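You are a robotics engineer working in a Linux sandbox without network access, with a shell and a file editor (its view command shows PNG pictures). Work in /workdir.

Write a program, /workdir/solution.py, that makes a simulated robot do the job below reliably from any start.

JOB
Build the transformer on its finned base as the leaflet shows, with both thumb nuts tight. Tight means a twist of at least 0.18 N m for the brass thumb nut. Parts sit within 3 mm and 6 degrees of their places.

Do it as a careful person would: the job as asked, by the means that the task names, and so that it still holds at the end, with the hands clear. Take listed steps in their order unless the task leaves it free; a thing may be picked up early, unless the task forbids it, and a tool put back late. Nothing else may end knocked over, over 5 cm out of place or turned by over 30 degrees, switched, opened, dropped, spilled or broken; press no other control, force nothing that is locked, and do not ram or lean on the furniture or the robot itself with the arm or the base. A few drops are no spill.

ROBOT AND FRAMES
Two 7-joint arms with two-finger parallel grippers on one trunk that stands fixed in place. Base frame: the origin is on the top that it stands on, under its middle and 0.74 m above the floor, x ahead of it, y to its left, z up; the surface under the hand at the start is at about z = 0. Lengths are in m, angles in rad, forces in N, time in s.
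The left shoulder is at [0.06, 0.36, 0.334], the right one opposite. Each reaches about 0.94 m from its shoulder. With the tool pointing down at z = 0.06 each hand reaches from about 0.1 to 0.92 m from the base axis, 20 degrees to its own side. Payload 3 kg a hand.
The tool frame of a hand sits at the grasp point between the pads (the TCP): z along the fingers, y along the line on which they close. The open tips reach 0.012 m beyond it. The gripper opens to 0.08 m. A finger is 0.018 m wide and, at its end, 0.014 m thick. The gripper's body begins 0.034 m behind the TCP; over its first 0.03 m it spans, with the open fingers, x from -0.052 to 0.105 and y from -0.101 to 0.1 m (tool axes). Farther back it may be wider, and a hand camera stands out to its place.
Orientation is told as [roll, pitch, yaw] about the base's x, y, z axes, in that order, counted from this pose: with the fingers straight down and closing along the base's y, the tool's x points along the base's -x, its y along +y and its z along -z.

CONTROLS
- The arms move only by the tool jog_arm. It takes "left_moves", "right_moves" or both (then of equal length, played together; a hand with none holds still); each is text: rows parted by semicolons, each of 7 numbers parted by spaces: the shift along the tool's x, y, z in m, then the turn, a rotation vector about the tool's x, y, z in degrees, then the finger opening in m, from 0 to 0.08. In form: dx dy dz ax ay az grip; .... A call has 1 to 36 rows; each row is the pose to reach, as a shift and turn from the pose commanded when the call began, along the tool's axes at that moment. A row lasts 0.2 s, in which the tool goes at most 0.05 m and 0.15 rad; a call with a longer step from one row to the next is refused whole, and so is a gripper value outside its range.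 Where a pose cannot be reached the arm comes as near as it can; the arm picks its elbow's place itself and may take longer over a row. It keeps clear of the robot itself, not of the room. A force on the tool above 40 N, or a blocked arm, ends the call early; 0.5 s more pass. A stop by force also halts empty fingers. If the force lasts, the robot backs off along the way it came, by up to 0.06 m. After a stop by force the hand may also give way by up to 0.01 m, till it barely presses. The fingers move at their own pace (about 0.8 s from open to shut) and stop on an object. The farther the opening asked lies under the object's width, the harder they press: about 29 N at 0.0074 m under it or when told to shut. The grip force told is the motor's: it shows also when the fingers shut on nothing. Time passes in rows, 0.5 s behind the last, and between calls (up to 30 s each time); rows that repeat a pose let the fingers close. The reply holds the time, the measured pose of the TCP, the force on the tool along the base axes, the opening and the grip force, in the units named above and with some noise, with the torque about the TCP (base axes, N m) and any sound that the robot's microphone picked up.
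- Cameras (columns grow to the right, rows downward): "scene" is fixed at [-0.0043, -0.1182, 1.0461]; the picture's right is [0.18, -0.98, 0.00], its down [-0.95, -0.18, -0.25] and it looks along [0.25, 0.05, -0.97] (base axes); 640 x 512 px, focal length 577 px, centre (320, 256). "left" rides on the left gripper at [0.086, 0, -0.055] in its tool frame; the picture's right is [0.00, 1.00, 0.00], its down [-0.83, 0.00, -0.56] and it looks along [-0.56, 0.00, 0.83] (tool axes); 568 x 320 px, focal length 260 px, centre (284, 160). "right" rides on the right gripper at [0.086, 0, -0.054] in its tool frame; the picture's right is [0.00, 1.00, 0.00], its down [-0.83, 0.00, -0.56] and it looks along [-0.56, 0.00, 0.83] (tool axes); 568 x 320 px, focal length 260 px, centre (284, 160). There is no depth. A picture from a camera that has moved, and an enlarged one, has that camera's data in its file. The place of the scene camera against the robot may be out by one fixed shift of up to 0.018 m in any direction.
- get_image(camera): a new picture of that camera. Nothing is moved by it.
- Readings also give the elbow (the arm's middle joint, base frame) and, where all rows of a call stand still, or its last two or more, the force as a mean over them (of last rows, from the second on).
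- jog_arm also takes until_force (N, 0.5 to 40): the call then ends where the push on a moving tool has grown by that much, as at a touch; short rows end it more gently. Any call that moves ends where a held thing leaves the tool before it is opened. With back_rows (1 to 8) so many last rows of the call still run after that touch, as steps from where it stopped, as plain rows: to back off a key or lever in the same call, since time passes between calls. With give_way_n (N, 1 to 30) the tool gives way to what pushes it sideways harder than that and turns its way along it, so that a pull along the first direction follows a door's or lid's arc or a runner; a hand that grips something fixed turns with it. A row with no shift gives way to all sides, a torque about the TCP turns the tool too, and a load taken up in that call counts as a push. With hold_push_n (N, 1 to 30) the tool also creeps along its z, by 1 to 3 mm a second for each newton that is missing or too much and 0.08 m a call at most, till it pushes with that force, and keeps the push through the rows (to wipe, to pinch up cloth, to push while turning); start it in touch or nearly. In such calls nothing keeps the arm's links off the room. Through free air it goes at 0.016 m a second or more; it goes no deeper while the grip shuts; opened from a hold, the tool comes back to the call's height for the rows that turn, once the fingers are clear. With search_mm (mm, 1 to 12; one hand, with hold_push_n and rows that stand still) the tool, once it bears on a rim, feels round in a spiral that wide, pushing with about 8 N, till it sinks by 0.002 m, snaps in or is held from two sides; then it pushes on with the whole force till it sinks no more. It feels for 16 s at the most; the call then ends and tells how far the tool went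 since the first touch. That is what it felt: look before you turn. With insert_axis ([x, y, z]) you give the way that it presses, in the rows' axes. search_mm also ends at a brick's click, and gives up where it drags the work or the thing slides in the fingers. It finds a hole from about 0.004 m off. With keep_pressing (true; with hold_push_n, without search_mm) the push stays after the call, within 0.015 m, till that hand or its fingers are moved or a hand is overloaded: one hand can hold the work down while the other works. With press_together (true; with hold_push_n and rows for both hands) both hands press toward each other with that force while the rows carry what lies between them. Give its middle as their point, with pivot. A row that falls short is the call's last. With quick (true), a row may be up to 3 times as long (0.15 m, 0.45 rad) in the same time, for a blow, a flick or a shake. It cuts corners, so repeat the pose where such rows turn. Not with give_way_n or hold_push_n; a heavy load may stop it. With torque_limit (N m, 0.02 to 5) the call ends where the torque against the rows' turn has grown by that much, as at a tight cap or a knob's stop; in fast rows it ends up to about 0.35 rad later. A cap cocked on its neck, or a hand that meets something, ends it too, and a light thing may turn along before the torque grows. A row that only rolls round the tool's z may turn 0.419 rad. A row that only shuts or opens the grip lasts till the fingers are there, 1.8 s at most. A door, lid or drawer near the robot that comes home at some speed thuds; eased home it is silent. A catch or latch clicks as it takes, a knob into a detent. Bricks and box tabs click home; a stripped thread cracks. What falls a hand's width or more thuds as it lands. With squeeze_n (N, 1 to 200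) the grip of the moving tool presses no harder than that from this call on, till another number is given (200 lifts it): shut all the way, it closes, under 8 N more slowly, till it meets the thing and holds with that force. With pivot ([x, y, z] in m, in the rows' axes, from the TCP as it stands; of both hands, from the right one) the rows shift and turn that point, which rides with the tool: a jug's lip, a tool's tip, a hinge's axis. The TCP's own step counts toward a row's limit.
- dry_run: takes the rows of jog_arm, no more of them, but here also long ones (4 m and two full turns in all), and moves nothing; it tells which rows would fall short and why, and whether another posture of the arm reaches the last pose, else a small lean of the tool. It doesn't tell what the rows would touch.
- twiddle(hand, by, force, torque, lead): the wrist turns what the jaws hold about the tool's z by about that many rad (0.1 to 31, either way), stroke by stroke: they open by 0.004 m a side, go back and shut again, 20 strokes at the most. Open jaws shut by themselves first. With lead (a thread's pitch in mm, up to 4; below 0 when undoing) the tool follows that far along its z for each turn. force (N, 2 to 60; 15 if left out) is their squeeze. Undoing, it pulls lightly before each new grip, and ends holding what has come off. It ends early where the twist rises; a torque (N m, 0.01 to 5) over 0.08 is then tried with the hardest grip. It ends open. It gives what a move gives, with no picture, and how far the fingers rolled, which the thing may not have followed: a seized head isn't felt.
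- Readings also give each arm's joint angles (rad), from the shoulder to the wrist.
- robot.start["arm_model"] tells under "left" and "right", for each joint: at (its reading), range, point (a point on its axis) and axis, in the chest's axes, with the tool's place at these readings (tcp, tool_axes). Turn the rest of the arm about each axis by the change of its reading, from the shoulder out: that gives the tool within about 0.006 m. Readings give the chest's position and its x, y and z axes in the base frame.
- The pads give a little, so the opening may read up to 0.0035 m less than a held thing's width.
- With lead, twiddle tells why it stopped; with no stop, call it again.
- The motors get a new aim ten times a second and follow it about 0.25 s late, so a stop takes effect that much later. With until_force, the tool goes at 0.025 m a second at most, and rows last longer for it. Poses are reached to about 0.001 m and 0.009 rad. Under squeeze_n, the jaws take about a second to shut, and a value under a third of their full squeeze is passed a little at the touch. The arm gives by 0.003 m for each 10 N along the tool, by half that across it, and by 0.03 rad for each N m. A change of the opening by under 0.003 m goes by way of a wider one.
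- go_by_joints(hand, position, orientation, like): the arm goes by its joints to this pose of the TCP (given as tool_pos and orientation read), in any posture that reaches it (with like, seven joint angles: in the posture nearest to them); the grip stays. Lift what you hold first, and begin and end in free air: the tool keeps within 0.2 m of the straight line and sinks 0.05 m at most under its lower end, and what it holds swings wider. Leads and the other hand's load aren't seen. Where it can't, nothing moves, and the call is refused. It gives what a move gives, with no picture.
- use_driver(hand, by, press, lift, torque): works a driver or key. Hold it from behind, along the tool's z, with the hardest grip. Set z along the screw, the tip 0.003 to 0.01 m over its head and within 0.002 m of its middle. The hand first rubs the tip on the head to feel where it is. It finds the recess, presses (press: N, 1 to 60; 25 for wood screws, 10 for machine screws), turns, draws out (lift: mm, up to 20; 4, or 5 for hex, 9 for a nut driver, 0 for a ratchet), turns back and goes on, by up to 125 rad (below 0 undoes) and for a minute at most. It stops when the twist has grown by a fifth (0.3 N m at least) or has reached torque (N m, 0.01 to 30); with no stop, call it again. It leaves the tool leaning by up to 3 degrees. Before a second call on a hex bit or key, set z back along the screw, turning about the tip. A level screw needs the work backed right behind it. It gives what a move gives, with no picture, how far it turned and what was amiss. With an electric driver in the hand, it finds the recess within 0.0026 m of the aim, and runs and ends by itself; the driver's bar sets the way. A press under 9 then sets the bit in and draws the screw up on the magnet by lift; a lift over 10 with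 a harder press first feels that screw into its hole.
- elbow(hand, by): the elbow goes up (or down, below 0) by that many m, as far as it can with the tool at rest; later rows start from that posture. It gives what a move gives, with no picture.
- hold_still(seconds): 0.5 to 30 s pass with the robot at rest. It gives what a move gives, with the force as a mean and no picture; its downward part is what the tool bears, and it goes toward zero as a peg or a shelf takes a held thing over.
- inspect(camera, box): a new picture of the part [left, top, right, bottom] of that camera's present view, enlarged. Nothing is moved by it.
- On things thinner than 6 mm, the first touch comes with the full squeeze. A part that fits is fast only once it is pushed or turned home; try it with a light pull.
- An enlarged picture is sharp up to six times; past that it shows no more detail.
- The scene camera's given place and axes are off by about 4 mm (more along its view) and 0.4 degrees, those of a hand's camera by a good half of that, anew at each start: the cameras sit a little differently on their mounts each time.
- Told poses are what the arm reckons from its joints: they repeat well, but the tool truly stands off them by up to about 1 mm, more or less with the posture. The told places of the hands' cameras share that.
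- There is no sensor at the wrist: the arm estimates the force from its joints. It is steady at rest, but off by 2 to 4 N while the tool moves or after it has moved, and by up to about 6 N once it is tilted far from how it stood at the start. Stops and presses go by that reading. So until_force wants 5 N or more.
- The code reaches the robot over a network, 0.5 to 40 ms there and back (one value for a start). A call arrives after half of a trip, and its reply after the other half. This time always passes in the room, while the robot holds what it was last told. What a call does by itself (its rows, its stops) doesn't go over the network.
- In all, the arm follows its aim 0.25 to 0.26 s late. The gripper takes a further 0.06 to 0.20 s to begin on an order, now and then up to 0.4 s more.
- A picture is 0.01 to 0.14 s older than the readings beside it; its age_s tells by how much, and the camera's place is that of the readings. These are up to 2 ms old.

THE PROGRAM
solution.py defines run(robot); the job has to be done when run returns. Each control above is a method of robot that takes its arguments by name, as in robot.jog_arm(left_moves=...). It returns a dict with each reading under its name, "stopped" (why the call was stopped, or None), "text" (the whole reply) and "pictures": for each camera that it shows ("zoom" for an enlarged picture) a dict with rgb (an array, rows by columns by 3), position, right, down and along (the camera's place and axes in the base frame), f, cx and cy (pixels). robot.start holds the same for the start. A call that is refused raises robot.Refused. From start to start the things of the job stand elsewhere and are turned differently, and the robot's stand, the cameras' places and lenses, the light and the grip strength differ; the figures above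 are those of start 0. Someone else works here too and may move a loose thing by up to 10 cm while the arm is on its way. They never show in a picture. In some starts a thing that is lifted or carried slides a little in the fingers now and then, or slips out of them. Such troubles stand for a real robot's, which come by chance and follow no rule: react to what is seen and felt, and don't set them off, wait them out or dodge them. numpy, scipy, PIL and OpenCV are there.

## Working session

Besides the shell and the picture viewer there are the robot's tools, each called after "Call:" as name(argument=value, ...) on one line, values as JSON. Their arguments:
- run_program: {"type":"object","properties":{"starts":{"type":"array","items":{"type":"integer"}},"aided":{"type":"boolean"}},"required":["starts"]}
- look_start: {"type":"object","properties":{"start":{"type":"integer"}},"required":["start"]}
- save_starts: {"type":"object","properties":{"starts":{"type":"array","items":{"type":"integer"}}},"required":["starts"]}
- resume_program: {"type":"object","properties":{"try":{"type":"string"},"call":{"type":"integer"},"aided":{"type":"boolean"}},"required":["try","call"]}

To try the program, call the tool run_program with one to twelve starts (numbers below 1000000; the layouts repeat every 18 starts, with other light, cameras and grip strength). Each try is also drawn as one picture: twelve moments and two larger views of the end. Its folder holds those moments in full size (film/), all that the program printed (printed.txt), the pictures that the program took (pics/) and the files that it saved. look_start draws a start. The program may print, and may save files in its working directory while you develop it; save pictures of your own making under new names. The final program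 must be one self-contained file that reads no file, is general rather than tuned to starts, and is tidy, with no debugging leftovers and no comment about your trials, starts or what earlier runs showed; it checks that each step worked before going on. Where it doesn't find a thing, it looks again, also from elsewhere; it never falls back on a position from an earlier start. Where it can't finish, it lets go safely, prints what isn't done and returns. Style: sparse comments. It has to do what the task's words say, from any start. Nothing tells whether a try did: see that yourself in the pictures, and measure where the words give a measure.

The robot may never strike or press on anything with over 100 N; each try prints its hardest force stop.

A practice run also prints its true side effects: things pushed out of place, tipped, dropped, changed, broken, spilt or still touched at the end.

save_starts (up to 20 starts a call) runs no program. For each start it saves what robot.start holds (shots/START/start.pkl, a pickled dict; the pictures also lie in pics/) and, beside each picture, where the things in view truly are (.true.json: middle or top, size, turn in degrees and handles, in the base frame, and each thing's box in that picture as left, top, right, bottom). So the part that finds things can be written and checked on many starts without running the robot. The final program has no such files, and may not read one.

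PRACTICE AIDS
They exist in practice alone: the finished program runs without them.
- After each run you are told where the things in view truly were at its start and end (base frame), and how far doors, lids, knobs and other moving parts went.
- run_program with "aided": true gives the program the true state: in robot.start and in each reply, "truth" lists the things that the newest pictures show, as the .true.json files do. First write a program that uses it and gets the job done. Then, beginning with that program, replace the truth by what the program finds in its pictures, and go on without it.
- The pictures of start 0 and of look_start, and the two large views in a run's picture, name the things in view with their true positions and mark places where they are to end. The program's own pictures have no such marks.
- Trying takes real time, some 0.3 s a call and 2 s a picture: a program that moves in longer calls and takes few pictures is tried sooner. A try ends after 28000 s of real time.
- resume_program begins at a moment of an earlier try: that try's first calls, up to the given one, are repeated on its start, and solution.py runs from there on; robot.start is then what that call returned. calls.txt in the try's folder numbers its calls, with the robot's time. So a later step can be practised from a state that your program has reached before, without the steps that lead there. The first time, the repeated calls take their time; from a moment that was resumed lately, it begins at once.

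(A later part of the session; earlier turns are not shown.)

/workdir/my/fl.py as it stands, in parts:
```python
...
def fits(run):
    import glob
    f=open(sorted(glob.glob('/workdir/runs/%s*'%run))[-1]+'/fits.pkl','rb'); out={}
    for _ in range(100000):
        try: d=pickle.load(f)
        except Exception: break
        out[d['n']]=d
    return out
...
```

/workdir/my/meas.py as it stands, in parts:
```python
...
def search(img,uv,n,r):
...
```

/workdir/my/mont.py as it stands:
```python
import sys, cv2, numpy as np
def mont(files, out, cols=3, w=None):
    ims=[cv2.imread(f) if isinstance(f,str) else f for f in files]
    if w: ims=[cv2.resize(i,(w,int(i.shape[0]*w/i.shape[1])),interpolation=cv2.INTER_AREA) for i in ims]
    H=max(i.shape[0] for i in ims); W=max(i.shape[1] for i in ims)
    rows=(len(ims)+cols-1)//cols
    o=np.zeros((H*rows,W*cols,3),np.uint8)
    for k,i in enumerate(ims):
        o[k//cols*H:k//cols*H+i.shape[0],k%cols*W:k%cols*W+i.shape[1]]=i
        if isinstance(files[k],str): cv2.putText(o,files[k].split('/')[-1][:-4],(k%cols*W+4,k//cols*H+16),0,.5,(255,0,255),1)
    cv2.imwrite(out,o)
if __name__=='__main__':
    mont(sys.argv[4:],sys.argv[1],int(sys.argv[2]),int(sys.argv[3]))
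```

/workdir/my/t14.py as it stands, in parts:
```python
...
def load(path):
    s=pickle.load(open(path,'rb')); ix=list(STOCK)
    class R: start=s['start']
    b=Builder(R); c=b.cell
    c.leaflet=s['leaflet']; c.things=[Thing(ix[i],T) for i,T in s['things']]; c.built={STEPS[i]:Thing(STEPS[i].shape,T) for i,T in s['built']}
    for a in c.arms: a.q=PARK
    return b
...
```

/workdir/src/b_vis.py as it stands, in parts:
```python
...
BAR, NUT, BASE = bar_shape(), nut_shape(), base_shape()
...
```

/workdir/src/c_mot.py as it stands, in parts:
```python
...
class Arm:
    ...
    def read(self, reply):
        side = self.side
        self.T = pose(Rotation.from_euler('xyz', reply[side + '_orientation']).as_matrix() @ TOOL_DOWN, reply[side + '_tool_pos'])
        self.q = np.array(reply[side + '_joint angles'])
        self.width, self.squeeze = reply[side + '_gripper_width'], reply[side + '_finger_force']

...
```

```bash
cd /workdir; cat my/dev.py my/p1.py my/t44.py my/ed.py ov.sh; ls runs | tail -15; ls runs/048_start169 | head -30
```

```text
# ======== development harness
import pickle as _pk, os as _os, time as _time, sys as _sys
import warnings as _w; _w.simplefilter('ignore')
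np.set_printoptions(precision=2, suppress=True, linewidth=200)
_GO = open('go.txt', 'w'); _LOG = open('dev.txt', 'w'); _N = [0]; _CALLS = [0]; _NOW = [0]; _CELL = [None]
def _p(*a):
    print('[%d %.0fs]' % (_CALLS[0], _NOW[0]), *a, file=_LOG); _LOG.flush()
def _show(T): return '[%.1f %.1f %.1f|%.1f %.1f %.1f]' % (*T[:3, 3] * 1e3, *np.degrees(Rotation.from_matrix(T[:3, :3]).as_euler('xyz')))
def _overlay(v, shape, T, screens, tag):
    im = v.rgb[:, :, ::-1].copy()
    p, uv, n, vg = v.edges(shape, T, screens)
    if len(p):
        vg = vg * v.pixels_per_m(T[:3, 3]); off, st = v.find_edges(uv, n, 3 + vg); off = np.maximum(abs(off) - vg, 0)
        for (a, b), o, s in zip(uv, off, st): cv2.circle(im, (int(a * 16), int(b * 16)), 12, (255, 0, 255) if abs(o) < 1 and s > 4.5 else (0, 0, 255), -1, cv2.LINE_AA, 4)
    cv2.putText(im, '%d %s' % (_N[0], tag), (4, 14), 0, .45, (0, 255, 255), 1)
    cv2.imwrite('ov_%03d.jpg' % _N[0], im, [1, 88])
_fit = fit; _FITS = open('fits.pkl', 'wb')
_view = Arm.view
def _view2(self, *a):
    v = _view(self, *a); v.call = _CALLS[0]; return v
Arm.view = _view2
_jog = Arm.jog
def _jog2(self, target, *a, **k):
    self._target = target
    return _jog(self, target, *a, **k)
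Arm.jog = _jog2
def fit(views, shape, T, spread, screens=(), *a, **k):
    r = _fit(views, shape, T, spread, screens, *a, **k)
    who = _sys._getframe(1).f_code.co_name
    if who != 'recognise':
        _N[0] += 1
        _p('  fit#%d' % _N[0], who, shape.name, 'share %.2f' % r[1], 'n', len(views[-1].edges(shape, r[0], screens)[0]), 'd', _show(inv(T) @ r[0]), ('mount ' + _show(r[2])) if len(views) > 1 else '')
        _overlay(views[-1], shape, r[0], screens, who + ' ' + shape.name)
        _pk.dump(dict(n=_N[0], who=who, shape=shape.name, T=T, spread=spread, screens=screens, a=a, k=k, r=r, views=[(cv2.imencode('.png', v.rgb)[1], v.f, v.centre, v.holder, v.camera, v.screens) for v in views]), _FITS); _FITS.flush()
    return r
_rec = recognise
def recognise(view, shape, spot, *a, **k):
    T = _rec(view, shape, spot, *a, **k); _N[0] += 1
    _p('  recognise#%d' % _N[0], shape.name, spot.round(3) * 1e3, None if T is None else _show(T))
    _overlay(view, shape, shift(z=9) if T is None else T, (), 'rec ' + shape.name)
    v = view
    _pk.dump(dict(n=_N[0], who='recognise', shape=shape.name, spot=spot, a=a, k=k, r=T, hidden=cv2.imencode('.png', v.hidden.astype(np.uint8))[1], views=[(cv2.imencode('.png', v.rgb)[1], v.f, v.centre, v.holder, v.camera, v.screens)]), _FITS); _FITS.flush()
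    return T
_act = Arm.act
def _act2(self, control, **k):
    try: r = _act(self, control, **k)
    except Exception as e:
        _p(self.side, control, 'REFUSED', e, 'q', self.q, 'like', np.array(k.get('like', 0)), 'from', _show(self.T), 'to', np.array(k.get('position', 0)) * 1e3, np.degrees(k.get('orientation', 0))); raise
    _NOW[0] = r['time']
    if control == 'go_by_joints': print('GO', self.side, *np.round(k['like'], 2), '|', *np.round(self.q - k['like'], 2), file=_GO); _GO.flush()
    extra = {a: b for a, b in k.items() if not a.endswith('_moves') and a not in ('hand', 'position', 'orientation', 'like')}
    if 'roll' == _sys._getframe(1).f_code.co_name and ';' not in k[self.side + '_moves'] and not r['stopped'] and 'crack' not in r['text']: return r
    if control != 'go_by_joints' or r['stopped'] or np.abs(self.q - k['like']).max() > .2:
        _p(self.side, control, _sys._getframe(3).f_code.co_name + '<' + _sys._getframe(4).f_code.co_name, extra or '', 'p', (self.T[:3, 3] * 1e3).round(1), ('err ' + _show(shift(*-self._target[:3, 3]) @ self.T @ inv(pose(self._target[:3, :3])))) if control == 'jog_arm' and hasattr(self, '_target') else '', 'w %.1f' % (self.width * 1e3), 'ff', r[self.side + '_finger_force'], 'F', np.array(r[self.side + '_force']), 'q', self.q, (r['stopped'] or '')[:110], 'SHORT' if 'out of reach' in r['text'] else '')
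    if control not in ('jog_arm', 'go_by_joints', 'twiddle') or (r['stopped'] and 'until_force' not in k) or 'out of reach' in r['text'] or 'ound' in r['text'].replace('round', '') or 'crack' in r['text']: _p('TEXT', ' | '.join(l for l in r['text'].split('\n') if not l.startswith(('left_', 'right_', 'chest'))))
    return r
Arm.act = _act2
def _trace(cls, name, after=None):
    f = getattr(cls, name)
    def g(self, *a, **k):
        t = _time.process_time()
        _p('>>', name, *[getattr(x, 'name', getattr(x, 'side', '')) for x in a])
        try: r = f(self, *a, **k)
        except Trouble as e:
            _p('!!', name, e); raise
        if after: _p('<<', name, after(self, r, *a), 'cpu %.1f' % (_time.process_time() - t))
        return r
    setattr(cls, name, g)
_trace(Planner, 'plan', lambda s, r, *a: r and (r.arm.side, _show(r.thing.T), 'tool', _show(r.thing.T @ r.G @ pose(TOOL_DOWN)), r.run_up, float(round(r.merit, 2)), 'least', s.least_ease, r.slide, None if r.place is None else (_show(r.place.thing.T), 'tool', _show(r.place.thing.T @ r.G @ pose(TOOL_DOWN)))))
_trace(Cell, 'explore', lambda s, r, *a: 'wall %.4f' % s.wall)
_trace(Cell, 'calibrate', lambda s, r, arm: _show(inv(arm.nominal_mount) @ arm.mount) + ' base ' + _show(s.base.T))
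for _n in ('reach_for', 'drag', 'pick', 'insert', 'lay_down', 'verify', 'run_down', 'wring', 'recover', 'hand_at', 'retake', 'find_on_base'):
    if hasattr(Builder, _n): _trace(Builder, _n)
_press = Arm.press
def _press2(self, *a, **k):
    self._target = self.T
    return _press(self, *a, **k)
Arm.press = _press2
class _Counting:
    def __init__(self, robot): self._r = robot
    def __getattr__(self, n):
        v = getattr(self._r, n)
        if n in ('start', 'Refused'): return v
        def f(**k):
            r = v(**k)
            _CALLS[0] += 1
            return r
        return f
def _save_state(b, name):
    c = b.cell
    ix = list(STOCK)
    _pk.dump(dict(call=_CALLS[0], leaflet=c.leaflet, wall=c.wall, heading=c.heading, things=[(ix.index(t.shape), t.T) for t in c.things], built=[(STEPS.index(k), t.T) for k, t in c.built.items()],
                  arms=[(a.mount, a.calibrated, a.grip, None if a.load is None else ix.index(a.load.shape), a.in_hand) for a in c.arms],
                  start={k: v for k, v in c.robot.start.items() if k != 'truth'}), open(name + '.pkl', 'wb'))
    _p('STATE', name, _CALLS[0])
def _load_state(robot, path):
    s = _pk.load(open(path, 'rb')); ix = list(STOCK)
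    class R(_Counting):
        start = {**s['start'], **{k: v for k, v in robot.start.items() if k != 'pictures'}}
    b = Builder(R(robot)); c = b.cell; _CALLS[0] = s['call']
    c.leaflet = s['leaflet']; c.wall = s.get('wall', .625); c.heading = s.get('heading', c.heading); c.things = [Thing(ix[i], T) for i, T in s['things']]; c.built = {STEPS[i]: Thing(STEPS[i].shape, T) for i, T in s['built']}
    for a, (m, cal, g, l, ih) in zip(c.arms, s['arms']):
        a.mount, a.calibrated, a.grip, a.load, a.in_hand = m, cal, g, None if l is None else Thing(ix[l], EYE), ih
    return b
import threading as _th
def _dog():
    t0 = _time.time()
    while True:
        _time.sleep(5)
        if _time.process_time() > 1500 or _time.time() - t0 > 6000:
            print('WATCHDOG', file=_LOG); _LOG.flush(); _os._exit(3)
_th.Thread(target=_dog, daemon=True).start()

def _truth(b, side='left'):
    r = b.cell.robot.get_image(camera=side)
    return ' '.join('%s %s %.1f' % (t['name'][-4:], np.round(np.array(t['centre']) * 1e3, 1), t['yaw']) for t in r.get('truth', []) if 'nut' in t['name'] or 'base' in t['name'] or 'bar' in t['name'])
_carry = Builder.carry_out; _K = [0]
def _carry2(self, step, finish):
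    _save_state(self, 'state%d' % _K[0]); _K[0] += 1
    return _carry(self, step, finish)
Builder.carry_out = _carry2
_run = run
def run(robot):
    _run(_Counting(robot))
_s=open('my/t20.py').read(); exec(_s[:_s.rindex('if __name__')])
def report(b,arm,q,w):
    c=b.cell; q=np.array(q); cen,r=arm.kin.balls(q,hand_balls(w)); cen=cen[0]
    link=np.r_[ARM_LINK,np.full(len(r)-len(ARM_LINK),7)]
    for name,bx in [('leaflet',leaflet_boxes(c.leaflet)),('wall',c.furniture()[-2:]),('post',POST),('table',[box(EYE,(-2,-2,-1),(2,2,0))])]+[(t.shape.name+show(t.T),t.shape.boxes(t.T)) for t in c.standing()]:
        d=box_distance(cen,bx)-r; d[link<1]=9; i=d.argmin()
        if d[i]<.06: print('  ',name,'gap %.3f'%d[i],'ball',i,'link',link[i],cen[i])
b=load('runs/048_start136/state0.pkl'); b.cell.wall=.675
print(show(b.cell.leaflet))
report(b,b.cell.arms[0],[0.7,0.84,0.48,1.88,-2.33,0.71,-0.76],.065)
b=load('runs/048_start136/state3.pkl'); b.cell.wall=.675
report(b,b.cell.arms[1],[0.73,0.52,0.38,2.14,0.51,1.19,0.54],.08)
def sub(path, old, new, count=1):
    path='/workdir/src/'+path
    s = open(path).read()
    assert s.count(old) >= 1, (path, old)
    open(path, 'w').write(s.replace(old, new, count))
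def between(path, a, b, new):
    path='/workdir/src/'+path
    s = open(path).read()
    i = s.index(a); j = s.index(b, i) if b else len(s)
    open(path, 'w').write(s[:i] + new + s[j:])
A,B,C,D,E,P,G='a_kin.py b_vis.py c_mot.py d_find.py e_cell.py f_plan.py g_job.py'.split()
#!/bin/bash
# ov.sh run cols idx...
d=$(ls -d /workdir/runs/$1*|tail -1); c=$2; shift; shift
python3 /workdir/my/mont.py /workdir/my/a.png $c 640 $(for i in "$@"; do printf "$d/ov_%03d.jpg " $i; done)
047_start120
047_start125
047_start133
048_start112
048_start113
048_start123
048_start124
048_start127
048_start129
048_start131
048_start136
048_start143
048_start145
048_start151
048_start169
calls.txt
dev.txt
film
film.png
fits.pkl
go.txt
ov_001.jpg
ov_002.jpg
ov_003.jpg
ov_004.jpg
ov_005.jpg
ov_006.jpg
ov_007.jpg
ov_008.jpg
ov_009.jpg
ov_010.jpg
ov_011.jpg
ov_012.jpg
ov_013.jpg
ov_014.jpg
ov_015.jpg
ov_016.jpg
ov_017.jpg
ov_018.jpg
ov_019.jpg
ov_020.jpg
ov_021.jpg
ov_022.jpg
ov_023.jpg
ov_024.jpg
```

```bash
cd /workdir; cat runs/048_start169/printed.txt; grep -n "calibrate\|STATE" runs/048_start169/dev.txt | cut -c1-220; awk 'NR>=1' runs/048_start169/dev.txt | grep -n "" | sed -n '/STATE state5/,$p' | grep -v "jog_arm" | cut -c1-170 | head -150
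```

```text
blue coil: the blue coil is not where it was
first nut: the nut is not seen on its stud
first nut: the nut is not seen on its stud
first nut: the nut is not seen on its stud
second nut: the nut is not where it was
second nut: the nut is not where it was
second nut: the base is not where it was
second nut: the base is not where it was
second nut: the base is not where it was
second nut: the right arm was stopped: stopped in row 13 (right hand): the held thing left the tool; the commanded pose is now the measured one
second nut: the base is not where it was
second nut: the nut is not seen on its stud
The transformer is built and both nuts are tight.
16:[27 21s] STATE state0 27
19:[27 21s] >> calibrate right
21:[46 52s]   fit#14 calibrate base share 0.92 n 496 d [-3.3 -1.2 0.7|-0.1 -0.0 -0.4] mount [4.6 0.9 -1.1|0.2 -0.3 0.4]
22:[46 52s]   fit#15 calibrate base share 0.92 n 495 d [-0.0 -0.0 0.0|-0.0 0.0 -0.0] mount [0.1 0.1 -0.0|0.0 -0.0 0.0]
23:[46 52s]   fit#16 calibrate base share 0.93 n 495 d [0.0 -0.0 -0.0|-0.0 -0.0 -0.0] mount [0.0 0.0 0.0|0.0 -0.0 0.0]
24:[46 52s] << calibrate [4.7 1.0 -1.1|0.2 -0.3 0.4] base [192.1 67.5 0.9|0.0 -0.0 19.7] cpu 4.1
59:[73 88s] STATE state1 73
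95:[101 119s] STATE state2 101
161:[164 236s] STATE state3 164
164:[164 236s] >> calibrate left
166:[183 267s]   fit#71 calibrate base share 0.89 n 524 d [2.2 0.9 -1.8|0.0 -0.1 0.2] mount [-0.8 1.2 2.7|0.1 0.0 -0.2]
167:[183 267s]   fit#72 calibrate base share 0.90 n 524 d [0.0 -0.0 -0.1|-0.0 -0.0 0.0] mount [-0.1 -0.1 0.1|-0.0 0.0 -0.0]
168:[183 267s]   fit#73 calibrate base share 0.90 n 524 d [0.0 -0.0 -0.0|-0.0 -0.0 0.0] mount [-0.0 -0.0 0.0|-0.0 0.0 -0.0]
169:[183 267s] << calibrate [-0.9 1.1 2.8|0.0 0.1 -0.2] base [192.4 68.1 -0.7|0.0 0.0 20.1] cpu 4.8
243:[241 355s] STATE state4 241
296:[302 450s] STATE state5 302
539:[443 670s] STATE state6 443
944:[773 1102s] STATE state7 773
986:[834 1154s] STATE state8 834
296:[302 450s] STATE state5 302
297:[302 450s] >> plan first nut
298:[302 450s] << plan ('right', '[425.6 -214.4 0.0|0.0 0.0 -0.0]', 'tool', '[425.6 -214.4 17.2|0.0 -25.8 90.0]', 0.14, 1.65, 'least', 0.4, None, ('[440.0 -300.0 0.0|0.0 
299:[302 450s] >> reach_for 
300:[307 458s]   recognise#130 base [207.  39.  30.] None
301:[308 458s]   recognise#131 nut [ 426. -214.    8.] [424.1 -213.2 0.3|0.0 0.1 -0.0]
302:[308 458s]   fit#132 refit nut share 0.98 n 90 d [-1.5 1.1 0.3|0.0 0.0 0.0] 
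304:[310 460s]   fit#133 refit nut share 0.94 n 89 d [0.2 0.2 0.4|-0.0 0.2 -0.1] 
307:[312 463s] >> pick 
310:[315 467s]   fit#134 check_load nut share 1.00 n 75 d [-0.5 -0.1 0.6|-0.1 0.1 -0.0] 
311:[315 467s] >> lay_down 
312:[317 469s]   fit#135 check_load nut share 1.00 n 75 d [-0.0 -0.2 0.0|-0.0 0.0 -0.0] 
317:[322 476s]   recognise#136 nut [ 440. -300.    8.] [439.7 -299.9 0.5|0.0 0.1 -0.0]
318:[322 476s]   fit#137 refit nut share 0.96 n 90 d [-0.3 -0.0 0.5|0.0 0.0 0.0] 
319:[327 484s]   recognise#138 base [194.  79.  30.] [192.6 69.1 -1.4|-0.1 0.1 19.6]
320:[327 484s] >> plan first nut
321:[327 484s] << plan ('right', '[439.8 -300.0 0.0|0.0 0.0 0.0]', 'tool', '[439.8 -300.0 15.0|0.0 0.0 30.0]', 0.14, 3.51, 'least', 0.4, None, None) cpu 0.6
322:[327 484s] >> reach_for 
323:[332 490s]   recognise#139 nut [ 440. -300.    8.] [439.6 -299.6 -0.1|-0.0 -0.0 0.0]
324:[332 490s]   fit#140 refit nut share 0.99 n 94 d [-0.2 0.4 -0.0|-0.0 -0.0 0.0] 
326:[334 492s]   fit#141 refit nut share 0.96 n 93 d [0.4 0.3 0.5|0.1 0.0 0.0] 
329:[336 495s] >> pick 
332:[339 500s]   fit#142 check_load nut share 0.98 n 82 d [-0.4 0.4 1.2|-0.1 0.2 -0.0] 
333:[339 500s] >> insert right first nut
334:[349 514s]   fit#143 refit base share 0.92 n 546 d [-1.6 -1.2 0.4|-0.1 -0.0 -0.1] 
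335:[350 514s]   fit#144 check_load nut share 0.96 n 81 d [-0.2 -0.1 -0.1|0.0 -0.1 -0.0] 
337:[352 515s]   fit#145 refit base share 0.92 n 549 d [0.1 -0.2 0.7|-0.1 -0.1 0.1] 
338:[352 515s]   fit#146 check_load nut share 0.98 n 81 d [0.3 0.1 -0.2|0.1 -0.3 -0.0] 
341:[355 519s]   fit#147 refit base share 0.93 n 461 d [0.1 0.1 0.3|-0.1 -0.1 -0.1] 
342:[355 519s]   fit#148 check_load nut share 0.98 n 81 d [-0.0 -0.0 0.0|-0.1 0.1 -0.0] 
343:[355 519s] LEFT [6.02 6.02 6.03 6.03 6.15 6.15 6.17 6.16]
348:[359 525s] >> hand_at first nut
349:[359 525s] >> run_down right first nut 
351:[361 528s]   fit#149 refit base share 0.61 n 501 d [-0.0 -0.3 0.1|-0.0 -0.1 0.5] 
352:[361 528s]   fit#150 refit base share 0.61 n 506 d [-0.2 -1.5 0.4|-0.0 -0.1 1.6] 
353:[361 528s]   fit#151 refit base share 0.68 n 560 d [1.4 -1.4 1.2|-0.0 0.0 5.4] 
354:[361 528s]   fit#152 refit base share 0.45 n 526 d [0.1 -1.4 -0.7|-0.0 -0.0 2.6] 
355:[361 528s]   fit#153 refit base share 0.40 n 486 d [-0.5 -1.3 -0.8|-0.0 -0.0 0.4] 
356:[361 528s]   fit#154 refit base share 0.35 n 486 d [-0.1 0.0 1.0|-0.0 -0.0 0.3] 
357:[361 528s]   fit#155 refit base share 0.34 n 486 d [-0.1 -1.9 -0.3|-0.0 -0.0 2.1] 
358:[361 528s]   fit#156 refit base share 0.27 n 525 d [-0.2 -1.7 0.2|-0.0 -0.0 1.8] 
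359:[361 528s]   fit#157 locate nut share 0.88 n 93 d [0.4 -1.3 0.6|0.7 -0.7 -0.0] 
360:[361 528s]   fit#158 locate nut share 0.88 n 93 d [0.3 -1.3 2.0|0.7 -0.7 -0.0] 
361:[361 528s] NUT [1.0 -0.9 6.4|0.7 -0.7 30.0]
367:[367 540s]   fit#159 refit base share 0.58 n 549 d [0.3 0.2 -1.4|-0.0 -0.0 0.3] 
368:[367 540s]   fit#160 refit base share 0.58 n 549 d [0.3 -1.7 -1.4|-0.0 -0.0 2.7] 
369:[367 540s]   fit#161 refit base share 0.57 n 549 d [0.4 -3.5 -1.4|-0.0 -0.0 4.9] 
370:[367 540s]   fit#162 refit base share 0.45 n 486 d [-0.6 -1.3 -1.7|-0.0 0.0 -0.2] 
371:[367 540s]   fit#163 refit base share 0.43 n 486 d [-0.5 -2.2 -1.6|-0.0 0.0 1.0] 
372:[367 540s]   fit#164 refit base share 0.41 n 486 d [0.3 0.0 0.5|0.0 0.0 1.2] 
373:[367 540s]   fit#165 refit base share 0.41 n 486 d [0.2 -0.9 -0.2|0.0 0.0 2.4] 
374:[367 540s]   fit#166 refit base share 0.33 n 486 d [0.2 -1.1 1.0|0.0 0.1 2.8] 
375:[367 540s]   fit#167 locate nut share 0.26 n 93 d [0.8 -0.6 0.8|0.2 0.9 0.0] 
376:[367 540s]   fit#168 locate nut share 0.16 n 93 d [0.2 -0.2 1.8|0.2 -0.0 -0.0] 
377:[367 540s] !! run_down the nut is not seen on its stud
378:[367 540s] >> recover first nut 
381:[370 544s] >> hand_at first nut
382:[373 550s]   fit#169 refit base share 0.96 n 549 d [1.4 -1.6 0.2|-0.1 -0.1 -0.8] 
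383:[373 550s]   fit#170 locate nut share 0.97 n 94 d [0.3 0.2 -0.1|0.3 -0.5 -0.0] 
384:[373 550s]   fit#171 locate nut share 0.96 n 94 d [0.4 0.3 1.8|0.4 -0.5 -0.0] 
385:[374 550s]   fit#172 refit base share 0.93 n 549 d [0.0 -0.0 0.0|-0.1 -0.1 -0.0] 
386:[374 550s]   fit#173 locate nut share 0.96 n 94 d [0.2 0.1 0.1|0.3 -0.3 -0.0] 
387:[374 550s]   fit#174 locate nut share 0.96 n 94 d [0.2 0.1 1.5|0.3 -0.4 -0.0] 
388:[374 550s] NUT [0.2 0.1 5.6|0.3 -0.3 -0.0]
391:[376 554s] >> run_down right first nut 
393:[378 556s]   fit#175 refit base share 0.69 n 490 d [0.2 0.3 0.5|-0.0 -0.1 -0.8] 
394:[378 556s]   fit#176 refit base share 0.69 n 490 d [0.2 -1.5 0.5|-0.0 -0.1 1.4] 
395:[378 556s]   fit#177 refit base share 0.79 n 487 d [1.5 -1.5 1.0|-0.0 0.1 5.3] 
396:[378 556s]   fit#178 locate nut share 0.92 n 93 d [0.9 -1.0 -0.0|0.9 -0.3 -0.0] 
397:[378 556s]   fit#179 locate nut share 0.92 n 93 d [0.9 -1.0 1.5|0.9 -0.3 -0.0] 
398:[378 556s] NUT [0.9 -1.0 5.6|0.9 -0.3 -0.0]
404:[384 568s]   fit#180 refit base share 0.81 n 498 d [1.8 0.8 0.6|-0.0 0.1 1.1] 
405:[384 568s]   fit#181 locate nut share 0.89 n 93 d [1.0 -1.0 0.5|1.0 -0.4 -0.0] 
406:[384 568s]   fit#182 locate nut share 0.90 n 93 d [1.0 -1.1 2.0|1.0 -0.4 -0.0] 
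407:[384 568s] NUT [1.0 -1.1 5.3|1.0 -0.4 -0.0]
413:[390 579s]   fit#183 refit base share 0.64 n 495 d [0.7 -0.5 -0.5|0.0 -0.1 -0.9] 
414:[390 579s]   fit#184 refit base share 0.58 n 501 d [0.8 -1.7 -0.1|0.0 -0.1 0.6] 
415:[390 579s]   fit#185 refit base share 0.60 n 503 d [-0.3 -2.5 -1.7|-0.0 -0.1 4.4] 
416:[390 579s]   fit#186 refit base share 0.51 n 523 d [-0.5 -2.4 -0.9|-0.0 -0.1 3.9] 
417:[390 579s]   fit#187 refit base share 0.40 n 486 d [-1.3 -0.6 -0.2|0.0 0.0 -0.3] 
418:[390 579s]   fit#188 refit base share 0.38 n 486 d [-1.5 -2.4 -1.1|-0.0 0.0 1.0] 
419:[390 579s]   fit#189 refit base share 0.40 n 486 d [-0.6 -0.2 -0.0|-0.0 0.0 1.7] 
420:[390 579s]   fit#190 refit base share 0.36 n 486 d [-0.7 -1.7 -0.4|-0.0 -0.0 3.1] 
421:[390 579s]   fit#191 locate nut share 0.88 n 93 d [1.5 -0.2 -0.8|-0.1 0.6 -0.0] 
422:[390 579s]   fit#192 locate nut share 0.88 n 93 d [1.5 -0.2 0.7|-0.1 0.6 -0.0] 
423:[390 579s] NUT [1.5 -0.2 3.7|-0.1 0.6 -0.0]
429:[396 591s]   fit#193 refit base share 0.81 n 499 d [1.9 1.3 0.8|0.0 0.1 1.0] 
430:[396 591s]   fit#194 locate nut share 0.90 n 93 d [0.9 -1.0 0.6|1.0 -0.4 -0.0] 
431:[396 591s]   fit#195 locate nut share 0.91 n 93 d [0.9 -1.1 2.1|1.0 -0.4 -0.0] 
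432:[396 591s] NUT [0.9 -1.1 3.4|1.0 -0.4 -0.0]
438:[402 602s]   fit#196 refit base share 0.62 n 494 d [0.1 -0.6 -0.3|0.0 -0.0 -0.6] 
439:[402 602s]   fit#197 refit base share 0.62 n 499 d [0.2 -1.9 0.0|0.0 -0.1 0.9] 
440:[402 602s]   fit#198 refit base share 0.76 n 497 d [1.8 -1.7 0.8|-0.0 0.1 4.7] 
441:[402 602s]   fit#199 locate nut share 0.92 n 93 d [1.1 -1.1 -0.1|1.0 -0.4 -0.0] 
442:[402 602s]   fit#200 locate nut share 0.91 n 93 d [1.1 -1.1 1.4|1.0 -0.4 -0.0] 
443:[402 602s] NUT [1.1 -1.1 2.5|1.0 -0.4 -0.0]
449:[408 614s]   fit#201 refit base share 0.61 n 486 d [1.1 0.1 -1.5|-0.0 0.0 -0.3] 
450:[408 614s]   fit#202 refit base share 0.61 n 486 d [1.1 -1.7 -1.5|-0.0 0.0 2.0] 
451:[408 614s]   fit#203 refit base share 0.53 n 495 d [1.2 -3.1 -1.2|-0.0 0.0 3.6] 
452:[408 614s]   fit#204 refit base share 0.45 n 526 d [0.6 -0.8 0.0|-0.0 -0.0 -0.3] 
453:[408 614s]   fit#205 refit base share 0.40 n 486 d [0.5 -0.2 -0.2|-0.0 -0.0 -1.7] 
454:[408 614s]   fit#206 refit base share 0.39 n 486 d [0.7 -1.9 -0.3|-0.0 -0.0 0.8] 
455:[408 614s]   fit#207 refit base share 0.38 n 486 d [1.2 0.5 0.6|0.0 0.0 0.4] 
456:[408 614s]   fit#208 refit base share 0.35 n 486 d [1.1 -0.9 0.2|0.0 0.0 1.7] 
457:[408 614s]   fit#209 locate nut share 0.23 n 93 d [0.4 -0.3 1.3|0.2 0.3 0.0] 
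458:[408 614s]   fit#210 locate nut share 0.18 n 93 d [0.4 -0.2 1.9|0.2 0.3 0.0] 
459:[408 614s] !! run_down the nut is not seen on its stud
460:[408 614s] >> recover first nut 
463:[411 617s] >> hand_at first nut
464:[414 623s]   fit#211 refit base share 0.93 n 549 d [1.7 -1.7 0.3|-0.1 -0.1 -0.7] 
465:[414 623s]   fit#212 locate nut share 0.96 n 94 d [0.3 0.4 -0.3|0.7 -0.3 -0.0] 
466:[414 623s]   fit#213 locate nut share 0.96 n 94 d [0.4 0.7 1.4|0.9 -0.4 -0.0] 
467:[415 623s]   fit#214 refit base share 0.91 n 549 d [0.1 -0.1 0.4|-0.1 -0.1 0.0] 
468:[415 623s]   fit#215 locate nut share 0.96 n 94 d [0.2 -0.0 -0.1|0.2 -0.4 -0.0] 
469:[415 623s]   fit#216 locate nut share 0.97 n 94 d [0.2 0.0 1.4|0.2 -0.4 -0.0] 
470:[415 623s] NUT [0.2 0.0 1.6|0.2 -0.4 -0.0]
473:[417 627s] >> run_down right first nut 
475:[419 629s]   fit#217 refit base share 0.63 n 519 d [0.2 -0.8 0.2|0.0 -0.1 0.4] 
476:[419 629s]   fit#218 refit base share 0.57 n 486 d [-0.1 -1.6 0.3|-0.0 0.0 0.7] 
477:[419 629s]   fit#219 refit base share 0.64 n 486 d [0.6 -0.7 -0.7|-0.0 0.0 2.3] 
478:[419 629s]   fit#220 refit base share 0.55 n 486 d [0.3 -1.6 -0.6|-0.0 0.1 2.3] 
479:[419 629s]   fit#221 refit base share 0.45 n 486 d [0.2 -1.1 -0.4|-0.0 0.1 1.6] 
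480:[419 629s]   fit#222 refit base share 0.28 n 525 d [-0.0 -0.1 0.2|-0.0 0.1 -1.6] 
481:[419 629s]   fit#223 refit base share 0.26 n 525 d [0.1 -1.3 0.3|-0.0 0.1 0.6] 
482:[419 629s]   fit#224 refit base share 0.20 n 525 d [0.1 -0.5 1.1|-0.0 0.0 -1.5] 
483:[419 629s]   fit#225 locate nut share 0.89 n 97 d [1.1 -0.5 1.1|0.5 0.1 0.0] 
484:[419 629s]   fit#226 locate nut share 0.90 n 97 d [1.1 -0.5 2.6|0.5 0.1 0.0] 
485:[419 629s] NUT [1.1 -0.5 2.7|0.5 0.1 0.0]
491:[425 641s]   fit#227 refit base share 0.58 n 503 d [0.1 -2.1 -0.2|0.0 -0.0 2.0] 
492:[425 641s]   fit#228 refit base share 0.80 n 501 d [1.9 -1.7 0.7|-0.0 0.1 6.0] 
493:[425 641s]   fit#229 locate nut share 0.89 n 93 d [1.2 -1.0 -0.6|1.1 -0.4 -0.0] 
494:[425 641s]   fit#230 locate nut share 0.88 n 93 d [1.2 -1.0 0.8|1.1 -0.3 -0.0] 
495:[425 641s] NUT [1.2 -1.0 1.3|1.1 -0.4 -0.0]
501:[431 652s]   fit#231 refit base share 0.66 n 500 d [-0.2 1.1 -2.1|0.0 -0.0 -0.1] 
502:[431 652s]   fit#232 refit base share 0.62 n 504 d [-0.3 -0.2 -1.9|-0.0 -0.0 1.2] 
503:[431 652s]   fit#233 refit base share 0.50 n 513 d [-0.4 -1.4 -1.5|-0.0 -0.0 2.3] 
504:[431 652s]   fit#234 refit base share 0.54 n 526 d [-0.7 -1.2 -0.3|-0.0 -0.0 1.5] 
505:[431 652s]   fit#235 refit base share 0.53 n 526 d [-0.9 -1.4 -0.2|-0.0 -0.0 1.1] 
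506:[431 652s]   fit#236 refit base share 0.47 n 486 d [-0.7 -0.4 -0.5|-0.0 -0.0 0.6] 
507:[431 652s]   fit#237 refit base share 0.44 n 486 d [-0.4 -0.4 -0.1|0.0 0.0 2.1] 
508:[431 652s]   fit#238 refit base share 0.39 n 486 d [-0.6 -0.9 -0.7|0.0 -0.0 1.7] 
509:[431 652s]   fit#239 locate nut share 0.17 n 93 d [0.4 -0.3 1.5|0.4 0.0 0.0] 
510:[431 652s]   fit#240 locate nut share 0.13 n 93 d [0.0 -0.0 0.3|0.0 -0.1 -0.0] 
511:[431 652s] !! run_down the nut is not seen on its stud
512:[431 652s] >> recover first nut 
515:[434 656s] >> hand_at first nut
516:[437 662s]   fit#241 refit base share 0.92 n 549 d [1.6 -0.8 0.3|-0.1 -0.1 -1.9] 
517:[437 662s]   fit#242 locate nut share 0.96 n 94 d [0.2 0.3 -0.3|0.5 -0.2 -0.0] 
518:[437 662s]   fit#243 locate nut share 0.96 n 94 d [0.4 0.4 1.5|0.6 -0.4 -0.0] 
519:[438 662s]   fit#244 refit base share 0.92 n 549 d [0.1 -0.0 0.3|-0.1 -0.1 0.0] 
```

```bash
cd /workdir; sed -n 355,364p runs/048_start169/calls.txt | cut -c1-250; ls runs/048_start169/pics | sed -n 1,5p; ls runs/048_start169/pics | wc -l; sed -n 344,366p runs/048_start169/dev.txt | grep jog_arm | cut -c1-260
```

```text
355 519.4 s get_image
356 521.3 s jog_arm
357 522.9 s jog_arm
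358 523.8 s jog_arm
359 524.8 s jog_arm
360 528.2 s jog_arm
361 528.3 s inspect
362 530.3 s jog_arm
363 532.3 s jog_arm
364 535.4 s jog_arm
000_left.json
000_left.png
000_right.json
000_right.png
000_scene.json
506
[356 521s] right jog_arm set_in<advance  p [236.5  83.8 121.8] err [0.0 -0.1 -0.5|-0.2 0.0 -114.7] w 24.6 ff 36.8 F [-2.7 -1.4 10.1] q [ 1.29  0.18 -0.09  2.48  0.04  0.48  1.78]  
[357 523s] right jog_arm set_grip<let_go  p [236.5  83.7 122. ] err [0.0 -0.1 0.2|0.0 0.0 0.0] w 38.7 ff 0.0 F [-1.7 -1.   1.2] q [ 1.29  0.18 -0.09  2.48  0.04  0.48  1.78]  
[358 524s] right jog_arm move<set_in  p [235.   82.5 119.4] err [-0.7 -0.8 -3.7|0.2 0.0 0.0] w 38.7 ff 0.0 F [-1.1 -0.2  0.8] q [ 1.29  0.18 -0.09  2.48  0.04  0.47  1.78]  
[359 525s] right jog_arm move<set_in  p [236.3  82.8 122.5] err [0.6 -0.5 -0.6|-0.4 0.1 -0.0] w 38.7 ff 0.1 F [-2.  -1.6  1.5] q [ 1.29  0.18 -0.09  2.48  0.04  0.5   1.78]  
[360 528s] right jog_arm g<run_on  p [235.6  83.3 122.7] err [-0.1 0.0 -0.4|-0.5 -0.0 -61.8] w 38.7 ff 0.1 F [ 0.  -0.3  1.1] q [ 0.61  0.21  0.55  2.47 -0.22  0.51 -3.25]  
[362 530s] right jog_arm move<run_down  p [236.7  86.7 123.7] err [0.6 0.1 0.2|0.1 -0.2 -0.2] w 38.7 ff 0.1 F [-0.9 -1.7 -0.5] q [ 0.62  0.21  0.55  2.46 -0.24  0.5  -3.22]  
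[363 532s] right jog_arm set_grip<run_down {'squeeze_n': 13} p [236.9  86.7 123.7] err [0.2 0.0 0.0|0.0 0.0 0.0] w 25.0 ff 10.5 F [-1.3 -1.8 -0.3] q [ 0.62  0.21  0.55  2.46 -0.24  0.5  -3.22]  
[364 535s] right jog_arm run_down<g  p [236.6  87.3 122.9] err [-0.1 0.6 -0.8|-0.5 0.3 72.7] w 25.0 ff 11.0 F [-1.   1.2  1.2] q [ 1.27  0.18 -0.07  2.47  0.02  0.49  1.61]  
[365 536s] right jog_arm set_grip<let_go  p [236.2  86.3 122.9] err [-0.4 -1.0 0.0|0.0 0.1 0.6] w 39.0 ff 0.1 F [-0.6  0.   1.4] q [ 1.27  0.18 -0.07  2.47  0.01  0.49  1.6 ]  
[366 540s] right jog_arm g<run_on  p [236.5  86.7 123.1] err [-0.1 -0.6 0.2|0.3 0.3 -72.7] w 39.0 ff 0.1 F [-1.   0.3  0.1] q [ 0.61  0.22  0.55  2.46 -0.25  0.5  -3.21]  
```

```bash
cd /workdir; python3 - <<'E'
import pickle,cv2,numpy as np
f=open('runs/048_start169/fits.pkl','rb')
while True:
    try: d=pickle.load(f)
    except EOFError: break
    if d['n'] in (147,149,169,175): 
        im=cv2.imdecode(d['views'][0][0],1)[:,:,::-1]; cv2.imwrite('my/f%d.png'%d['n'],im); print(d['n'],im.shape,d['views'][0][1:3])
E
python3 my/mont.py my/a.png 2 900 my/f147.png my/f149.png my/f169.png my/f175.png
```

```text
147 (320, 568, 3) (259.8, array([283.5, 159.5]))
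149 (320, 568, 3) (305.5, array([333.5, 131.3]))
169 (320, 568, 3) (325.7, array([211.4, 200.1]))
175 (320, 568, 3) (307.9, array([336.1, 129.9]))
```

View /workdir/my/a.png

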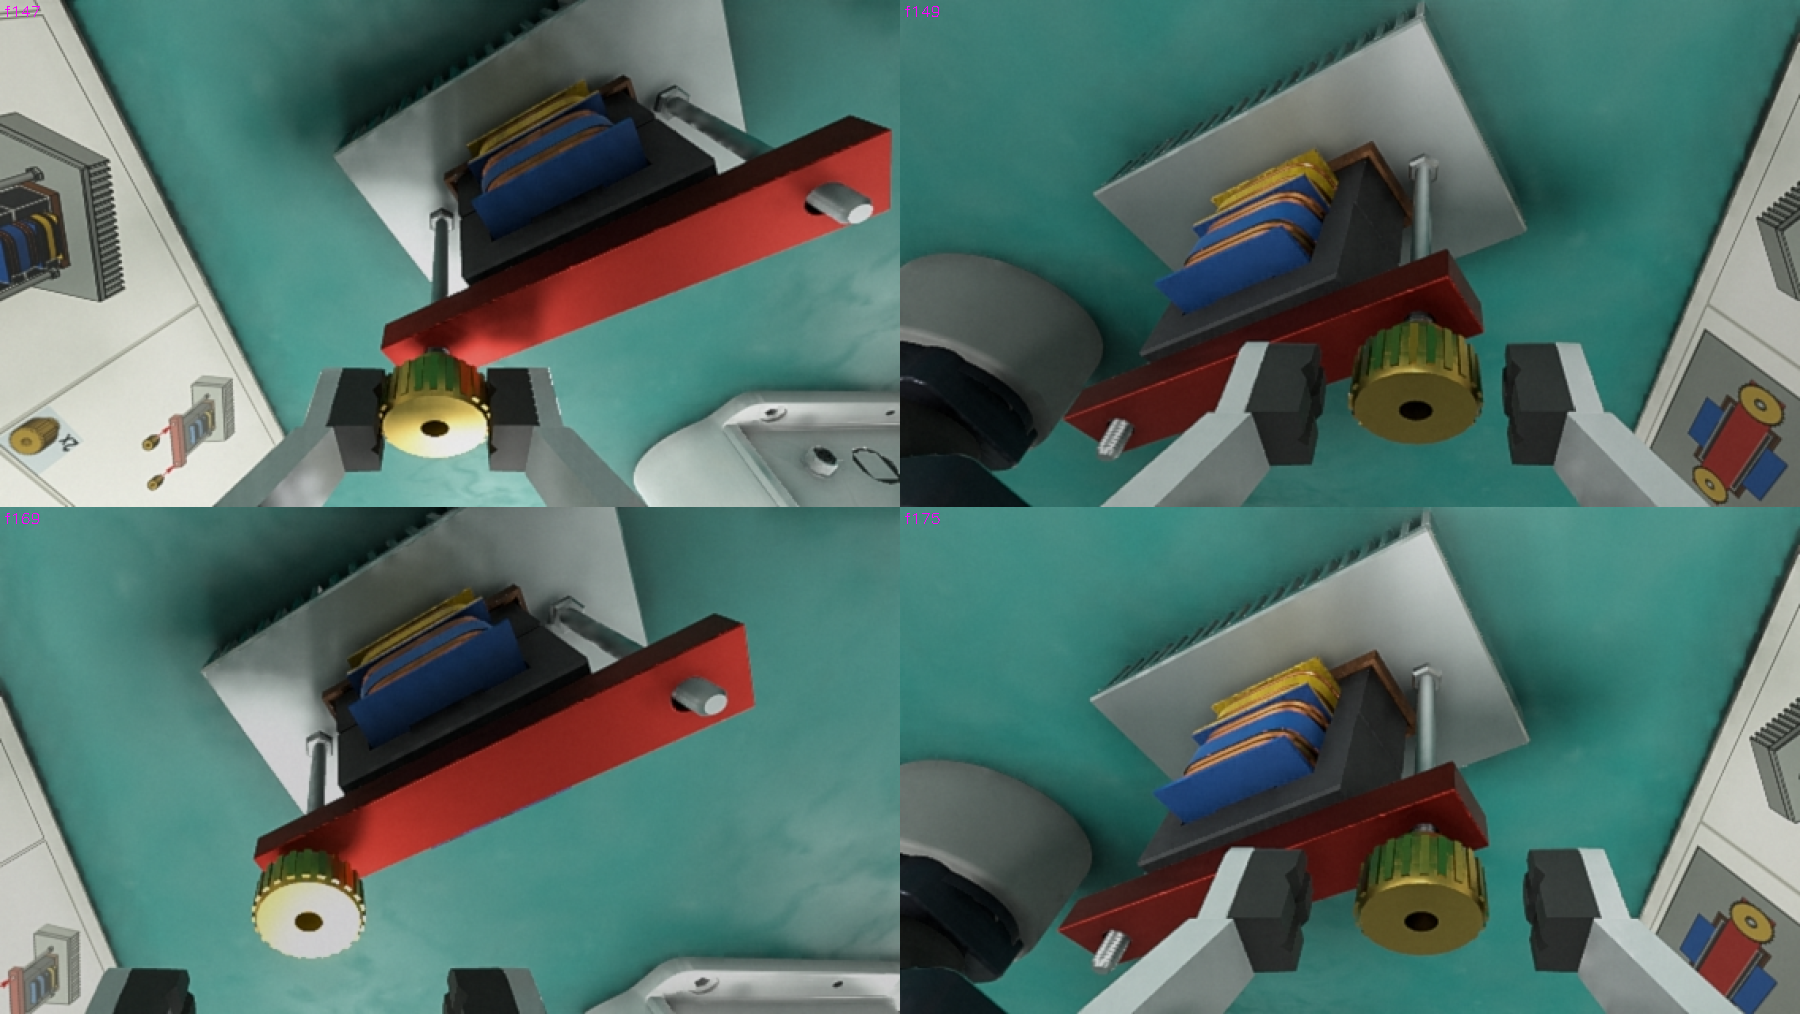

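```bash
cd /workdir; ls runs/048_start169/pics | grep json | sed -n '135,150p' | while read f; do echo $f $(python3 -c "import json;d=json.load(open('runs/048_start169/pics/$f'));print({k:v for k,v in d.items() if k in ('age_s','time')}, list(d)[:12])"); done; grep -c . runs/048_start169/calls.txt; for r in runs/04[78]_*; do python3 - <<E
import json,glob,numpy as np
a=[json.load(open(f)).get('age_s',-1) for f in glob.glob('$r/pics/*.json') if 'true' not in f]
print('$r',np.round([min(a),np.median(a),max(a)],3))
E
done
```

```text
433_zoom.json {'age_s': 0.099} ['position', 'right', 'down', 'along', 'f', 'cx', 'cy', 'age_s']
440_zoom.json {'age_s': 0.097} ['position', 'right', 'down', 'along', 'f', 'cx', 'cy', 'age_s']
446_zoom.json {'age_s': 0.09} ['position', 'right', 'down', 'along', 'f', 'cx', 'cy', 'age_s']
452_zoom.json {'age_s': 0.09} ['position', 'right', 'down', 'along', 'f', 'cx', 'cy', 'age_s']
455_right.json {'age_s': 0.084} ['position', 'right', 'down', 'along', 'f', 'cx', 'cy', 'age_s']
459_zoom.json {'age_s': 0.097} ['position', 'right', 'down', 'along', 'f', 'cx', 'cy', 'age_s']
460_zoom.json {'age_s': 0.091} ['position', 'right', 'down', 'along', 'f', 'cx', 'cy', 'age_s']
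464_zoom.json {'age_s': 0.087} ['position', 'right', 'down', 'along', 'f', 'cx', 'cy', 'age_s']
470_zoom.json {'age_s': 0.074} ['position', 'right', 'down', 'along', 'f', 'cx', 'cy', 'age_s']
476_zoom.json {'age_s': 0.091} ['position', 'right', 'down', 'along', 'f', 'cx', 'cy', 'age_s']
480_right.json {'age_s': 0.071} ['position', 'right', 'down', 'along', 'f', 'cx', 'cy', 'age_s']
483_zoom.json {'age_s': 0.075} ['position', 'right', 'down', 'along', 'f', 'cx', 'cy', 'age_s']
484_zoom.json {'age_s': 0.078} ['position', 'right', 'down', 'along', 'f', 'cx', 'cy', 'age_s']
488_zoom.json {'age_s': 0.089} ['position', 'right', 'down', 'along', 'f', 'cx', 'cy', 'age_s']
494_right.json {'age_s': 0.084} ['position', 'right', 'down', 'along', 'f', 'cx', 'cy', 'age_s']
495_zoom.json {'age_s': 0.101} ['position', 'right', 'down', 'along', 'f', 'cx', 'cy', 'age_s']
846
runs/047_start111 [0.02  0.038 0.062]
runs/047_start112 [0.02  0.036 0.061]
runs/047_start113 [0.089 0.105 0.123]
runs/047_start114 [0.016 0.031 0.051]
runs/047_start115 [0.019 0.036 0.055]
runs/047_start116 [0.073 0.09  0.106]
runs/047_start117 [0.014 0.031 0.06 ]
runs/047_start118 [0.023 0.039 0.056]
runs/047_start119 [0.014 0.03  0.071]
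runs/047_start120 [0.018 0.033 0.052]
runs/047_start125 [0.015 0.033 0.09 ]
runs/047_start133 [0.014 0.031 0.108]
runs/048_start112 [0.02  0.036 0.061]
runs/048_start113 [0.089 0.105 0.122]
runs/048_start123 [0.02  0.037 0.054]
runs/048_start124 [0.013 0.033 0.046]
runs/048_start127 [0.018 0.032 0.072]
runs/048_start129 [0.015 0.035 0.096]
runs/048_start131 [0.08  0.098 0.114]
runs/048_start136 [0.061 0.077 0.099]
runs/048_start143 [0.07  0.089 0.104]
runs/048_start145 [0.093 0.108 0.127]
runs/048_start151 [0.014 0.031 0.049]
runs/048_start169 [0.068 0.086 0.105]
```

```bash
cd /workdir; cat > my/t45.py <<'E'
import re,glob,json,numpy as np,sys
for r in sorted(sum((glob.glob('runs/%s_*'%p) for p in sys.argv[1:]),[])):
    L=open(r+'/dev.txt').read().split('\n')
    age=np.median([json.load(open(f)).get('age_s',-1) for f in glob.glob(r+'/pics/*.json')[:30] if 'true' not in f])
    sh=[];off=[];dq=[];lastq=None;inrd=False
    for i,l in enumerate(L):
        m=re.search(r' q \[(.*?)\]',l)
        if m:
            q=np.array(m.group(1).split(),float)
            if re.search(r'jog_arm g<(run_on|tighten)',l) and lastq is not None:
                j=i+1
                while 'jog_arm' not in L[j] and 'refit base' not in L[j]: j+=1
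                if 'refit base' in L[j]:
                    sh.append(float(re.search(r'share (\S+)',L[j]).group(1))); dq.append(np.abs(q-lastq)[:6].max())
            lastq=q
        if '] NUT' in l:
            v=[float(x) for x in re.findall(r'-?\d+\.\d',l.split('NUT')[1])]; off.append((np.hypot(*v[:2]),np.hypot(*v[3:5])))
    if sh: print(r,'age %.3f'%age,'n',len(sh),'share med %.2f min %.2f'%(np.median(sh),min(sh)),'swing %.2f'%np.median(dq),'nut off med/max',np.round(np.median(off,0),2),np.round(np.max(off,0),2))
E
python3 my/t45.py 047 048
```

```text
runs/047_start111 age 0.040 n 17 share med 0.89 min 0.79 swing 0.76 nut off med/max [0.14 0.28] [0.28 0.57]
runs/047_start112 age 0.034 n 7 share med 0.86 min 0.80 swing 0.73 nut off med/max [0.2  0.61] [0.99 0.63]
runs/047_start114 age 0.028 n 18 share med 0.95 min 0.89 swing 0.72 nut off med/max [0.14 0.51] [0.41 0.61]
runs/047_start115 age 0.033 n 18 share med 0.88 min 0.78 swing 0.83 nut off med/max [0.2  0.43] [0.67 0.71]
runs/047_start116 age 0.089 n 18 share med 0.90 min 0.84 swing 0.81 nut off med/max [0.17 0.58] [0.36 0.85]
runs/047_start117 age 0.027 n 19 share med 0.91 min 0.78 swing 0.78 nut off med/max [0.2  0.51] [1.06 0.81]
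runs/047_start118 age 0.033 n 18 share med 0.88 min 0.72 swing 0.21 nut off med/max [0.2  0.45] [0.42 0.61]
runs/047_start119 age 0.032 n 18 share med 0.94 min 0.88 swing 0.67 nut off med/max [0.2  0.32] [0.58 0.57]
runs/047_start120 age 0.038 n 16 share med 0.94 min 0.86 swing 0.55 nut off med/max [0.14 0.42] [0.22 0.8 ]
runs/047_start125 age 0.029 n 18 share med 0.94 min 0.84 swing 0.56 nut off med/max [0.31 0.22] [0.94 0.81]
runs/047_start133 age 0.029 n 6 share med 0.85 min 0.82 swing 0.68 nut off med/max [0.1  0.25] [0.22 0.32]
runs/048_start112 age 0.035 n 18 share med 0.95 min 0.88 swing 0.80 nut off med/max [0.1  0.51] [0.32 0.73]
runs/048_start113 age 0.102 n 17 share med 0.92 min 0.84 swing 0.79 nut off med/max [0.22 0.61] [0.63 0.9 ]
runs/048_start123 age 0.034 n 18 share med 0.88 min 0.82 swing 0.82 nut off med/max [0.22 0.41] [0.51 0.73]
runs/048_start124 age 0.034 n 18 share med 0.91 min 0.85 swing 0.52 nut off med/max [0.14 0.51] [0.45 1.08]
runs/048_start127 age 0.035 n 18 share med 0.89 min 0.84 swing 0.83 nut off med/max [0.14 0.64] [0.36 0.85]
runs/048_start129 age 0.032 n 17 share med 0.93 min 0.85 swing 0.73 nut off med/max [0.14 0.32] [0.36 0.54]
runs/048_start131 age 0.095 n 17 share med 0.93 min 0.84 swing 0.81 nut off med/max [0.22 0.32] [0.72 0.51]
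runs/048_start136 age 0.080 n 18 share med 0.88 min 0.74 swing 0.28 nut off med/max [0.22 0.51] [0.4  0.81]
runs/048_start145 age 0.108 n 18 share med 0.93 min 0.90 swing 0.79 nut off med/max [0.1  0.58] [0.73 0.67]
runs/048_start151 age 0.025 n 18 share med 0.83 min 0.73 swing 0.85 nut off med/max [0.14 0.61] [0.32 1.06]
runs/048_start169 age 0.083 n 30 share med 0.81 min 0.26 swing 0.75 nut off med/max [0.22 0.32] [1.56 1.17]
```

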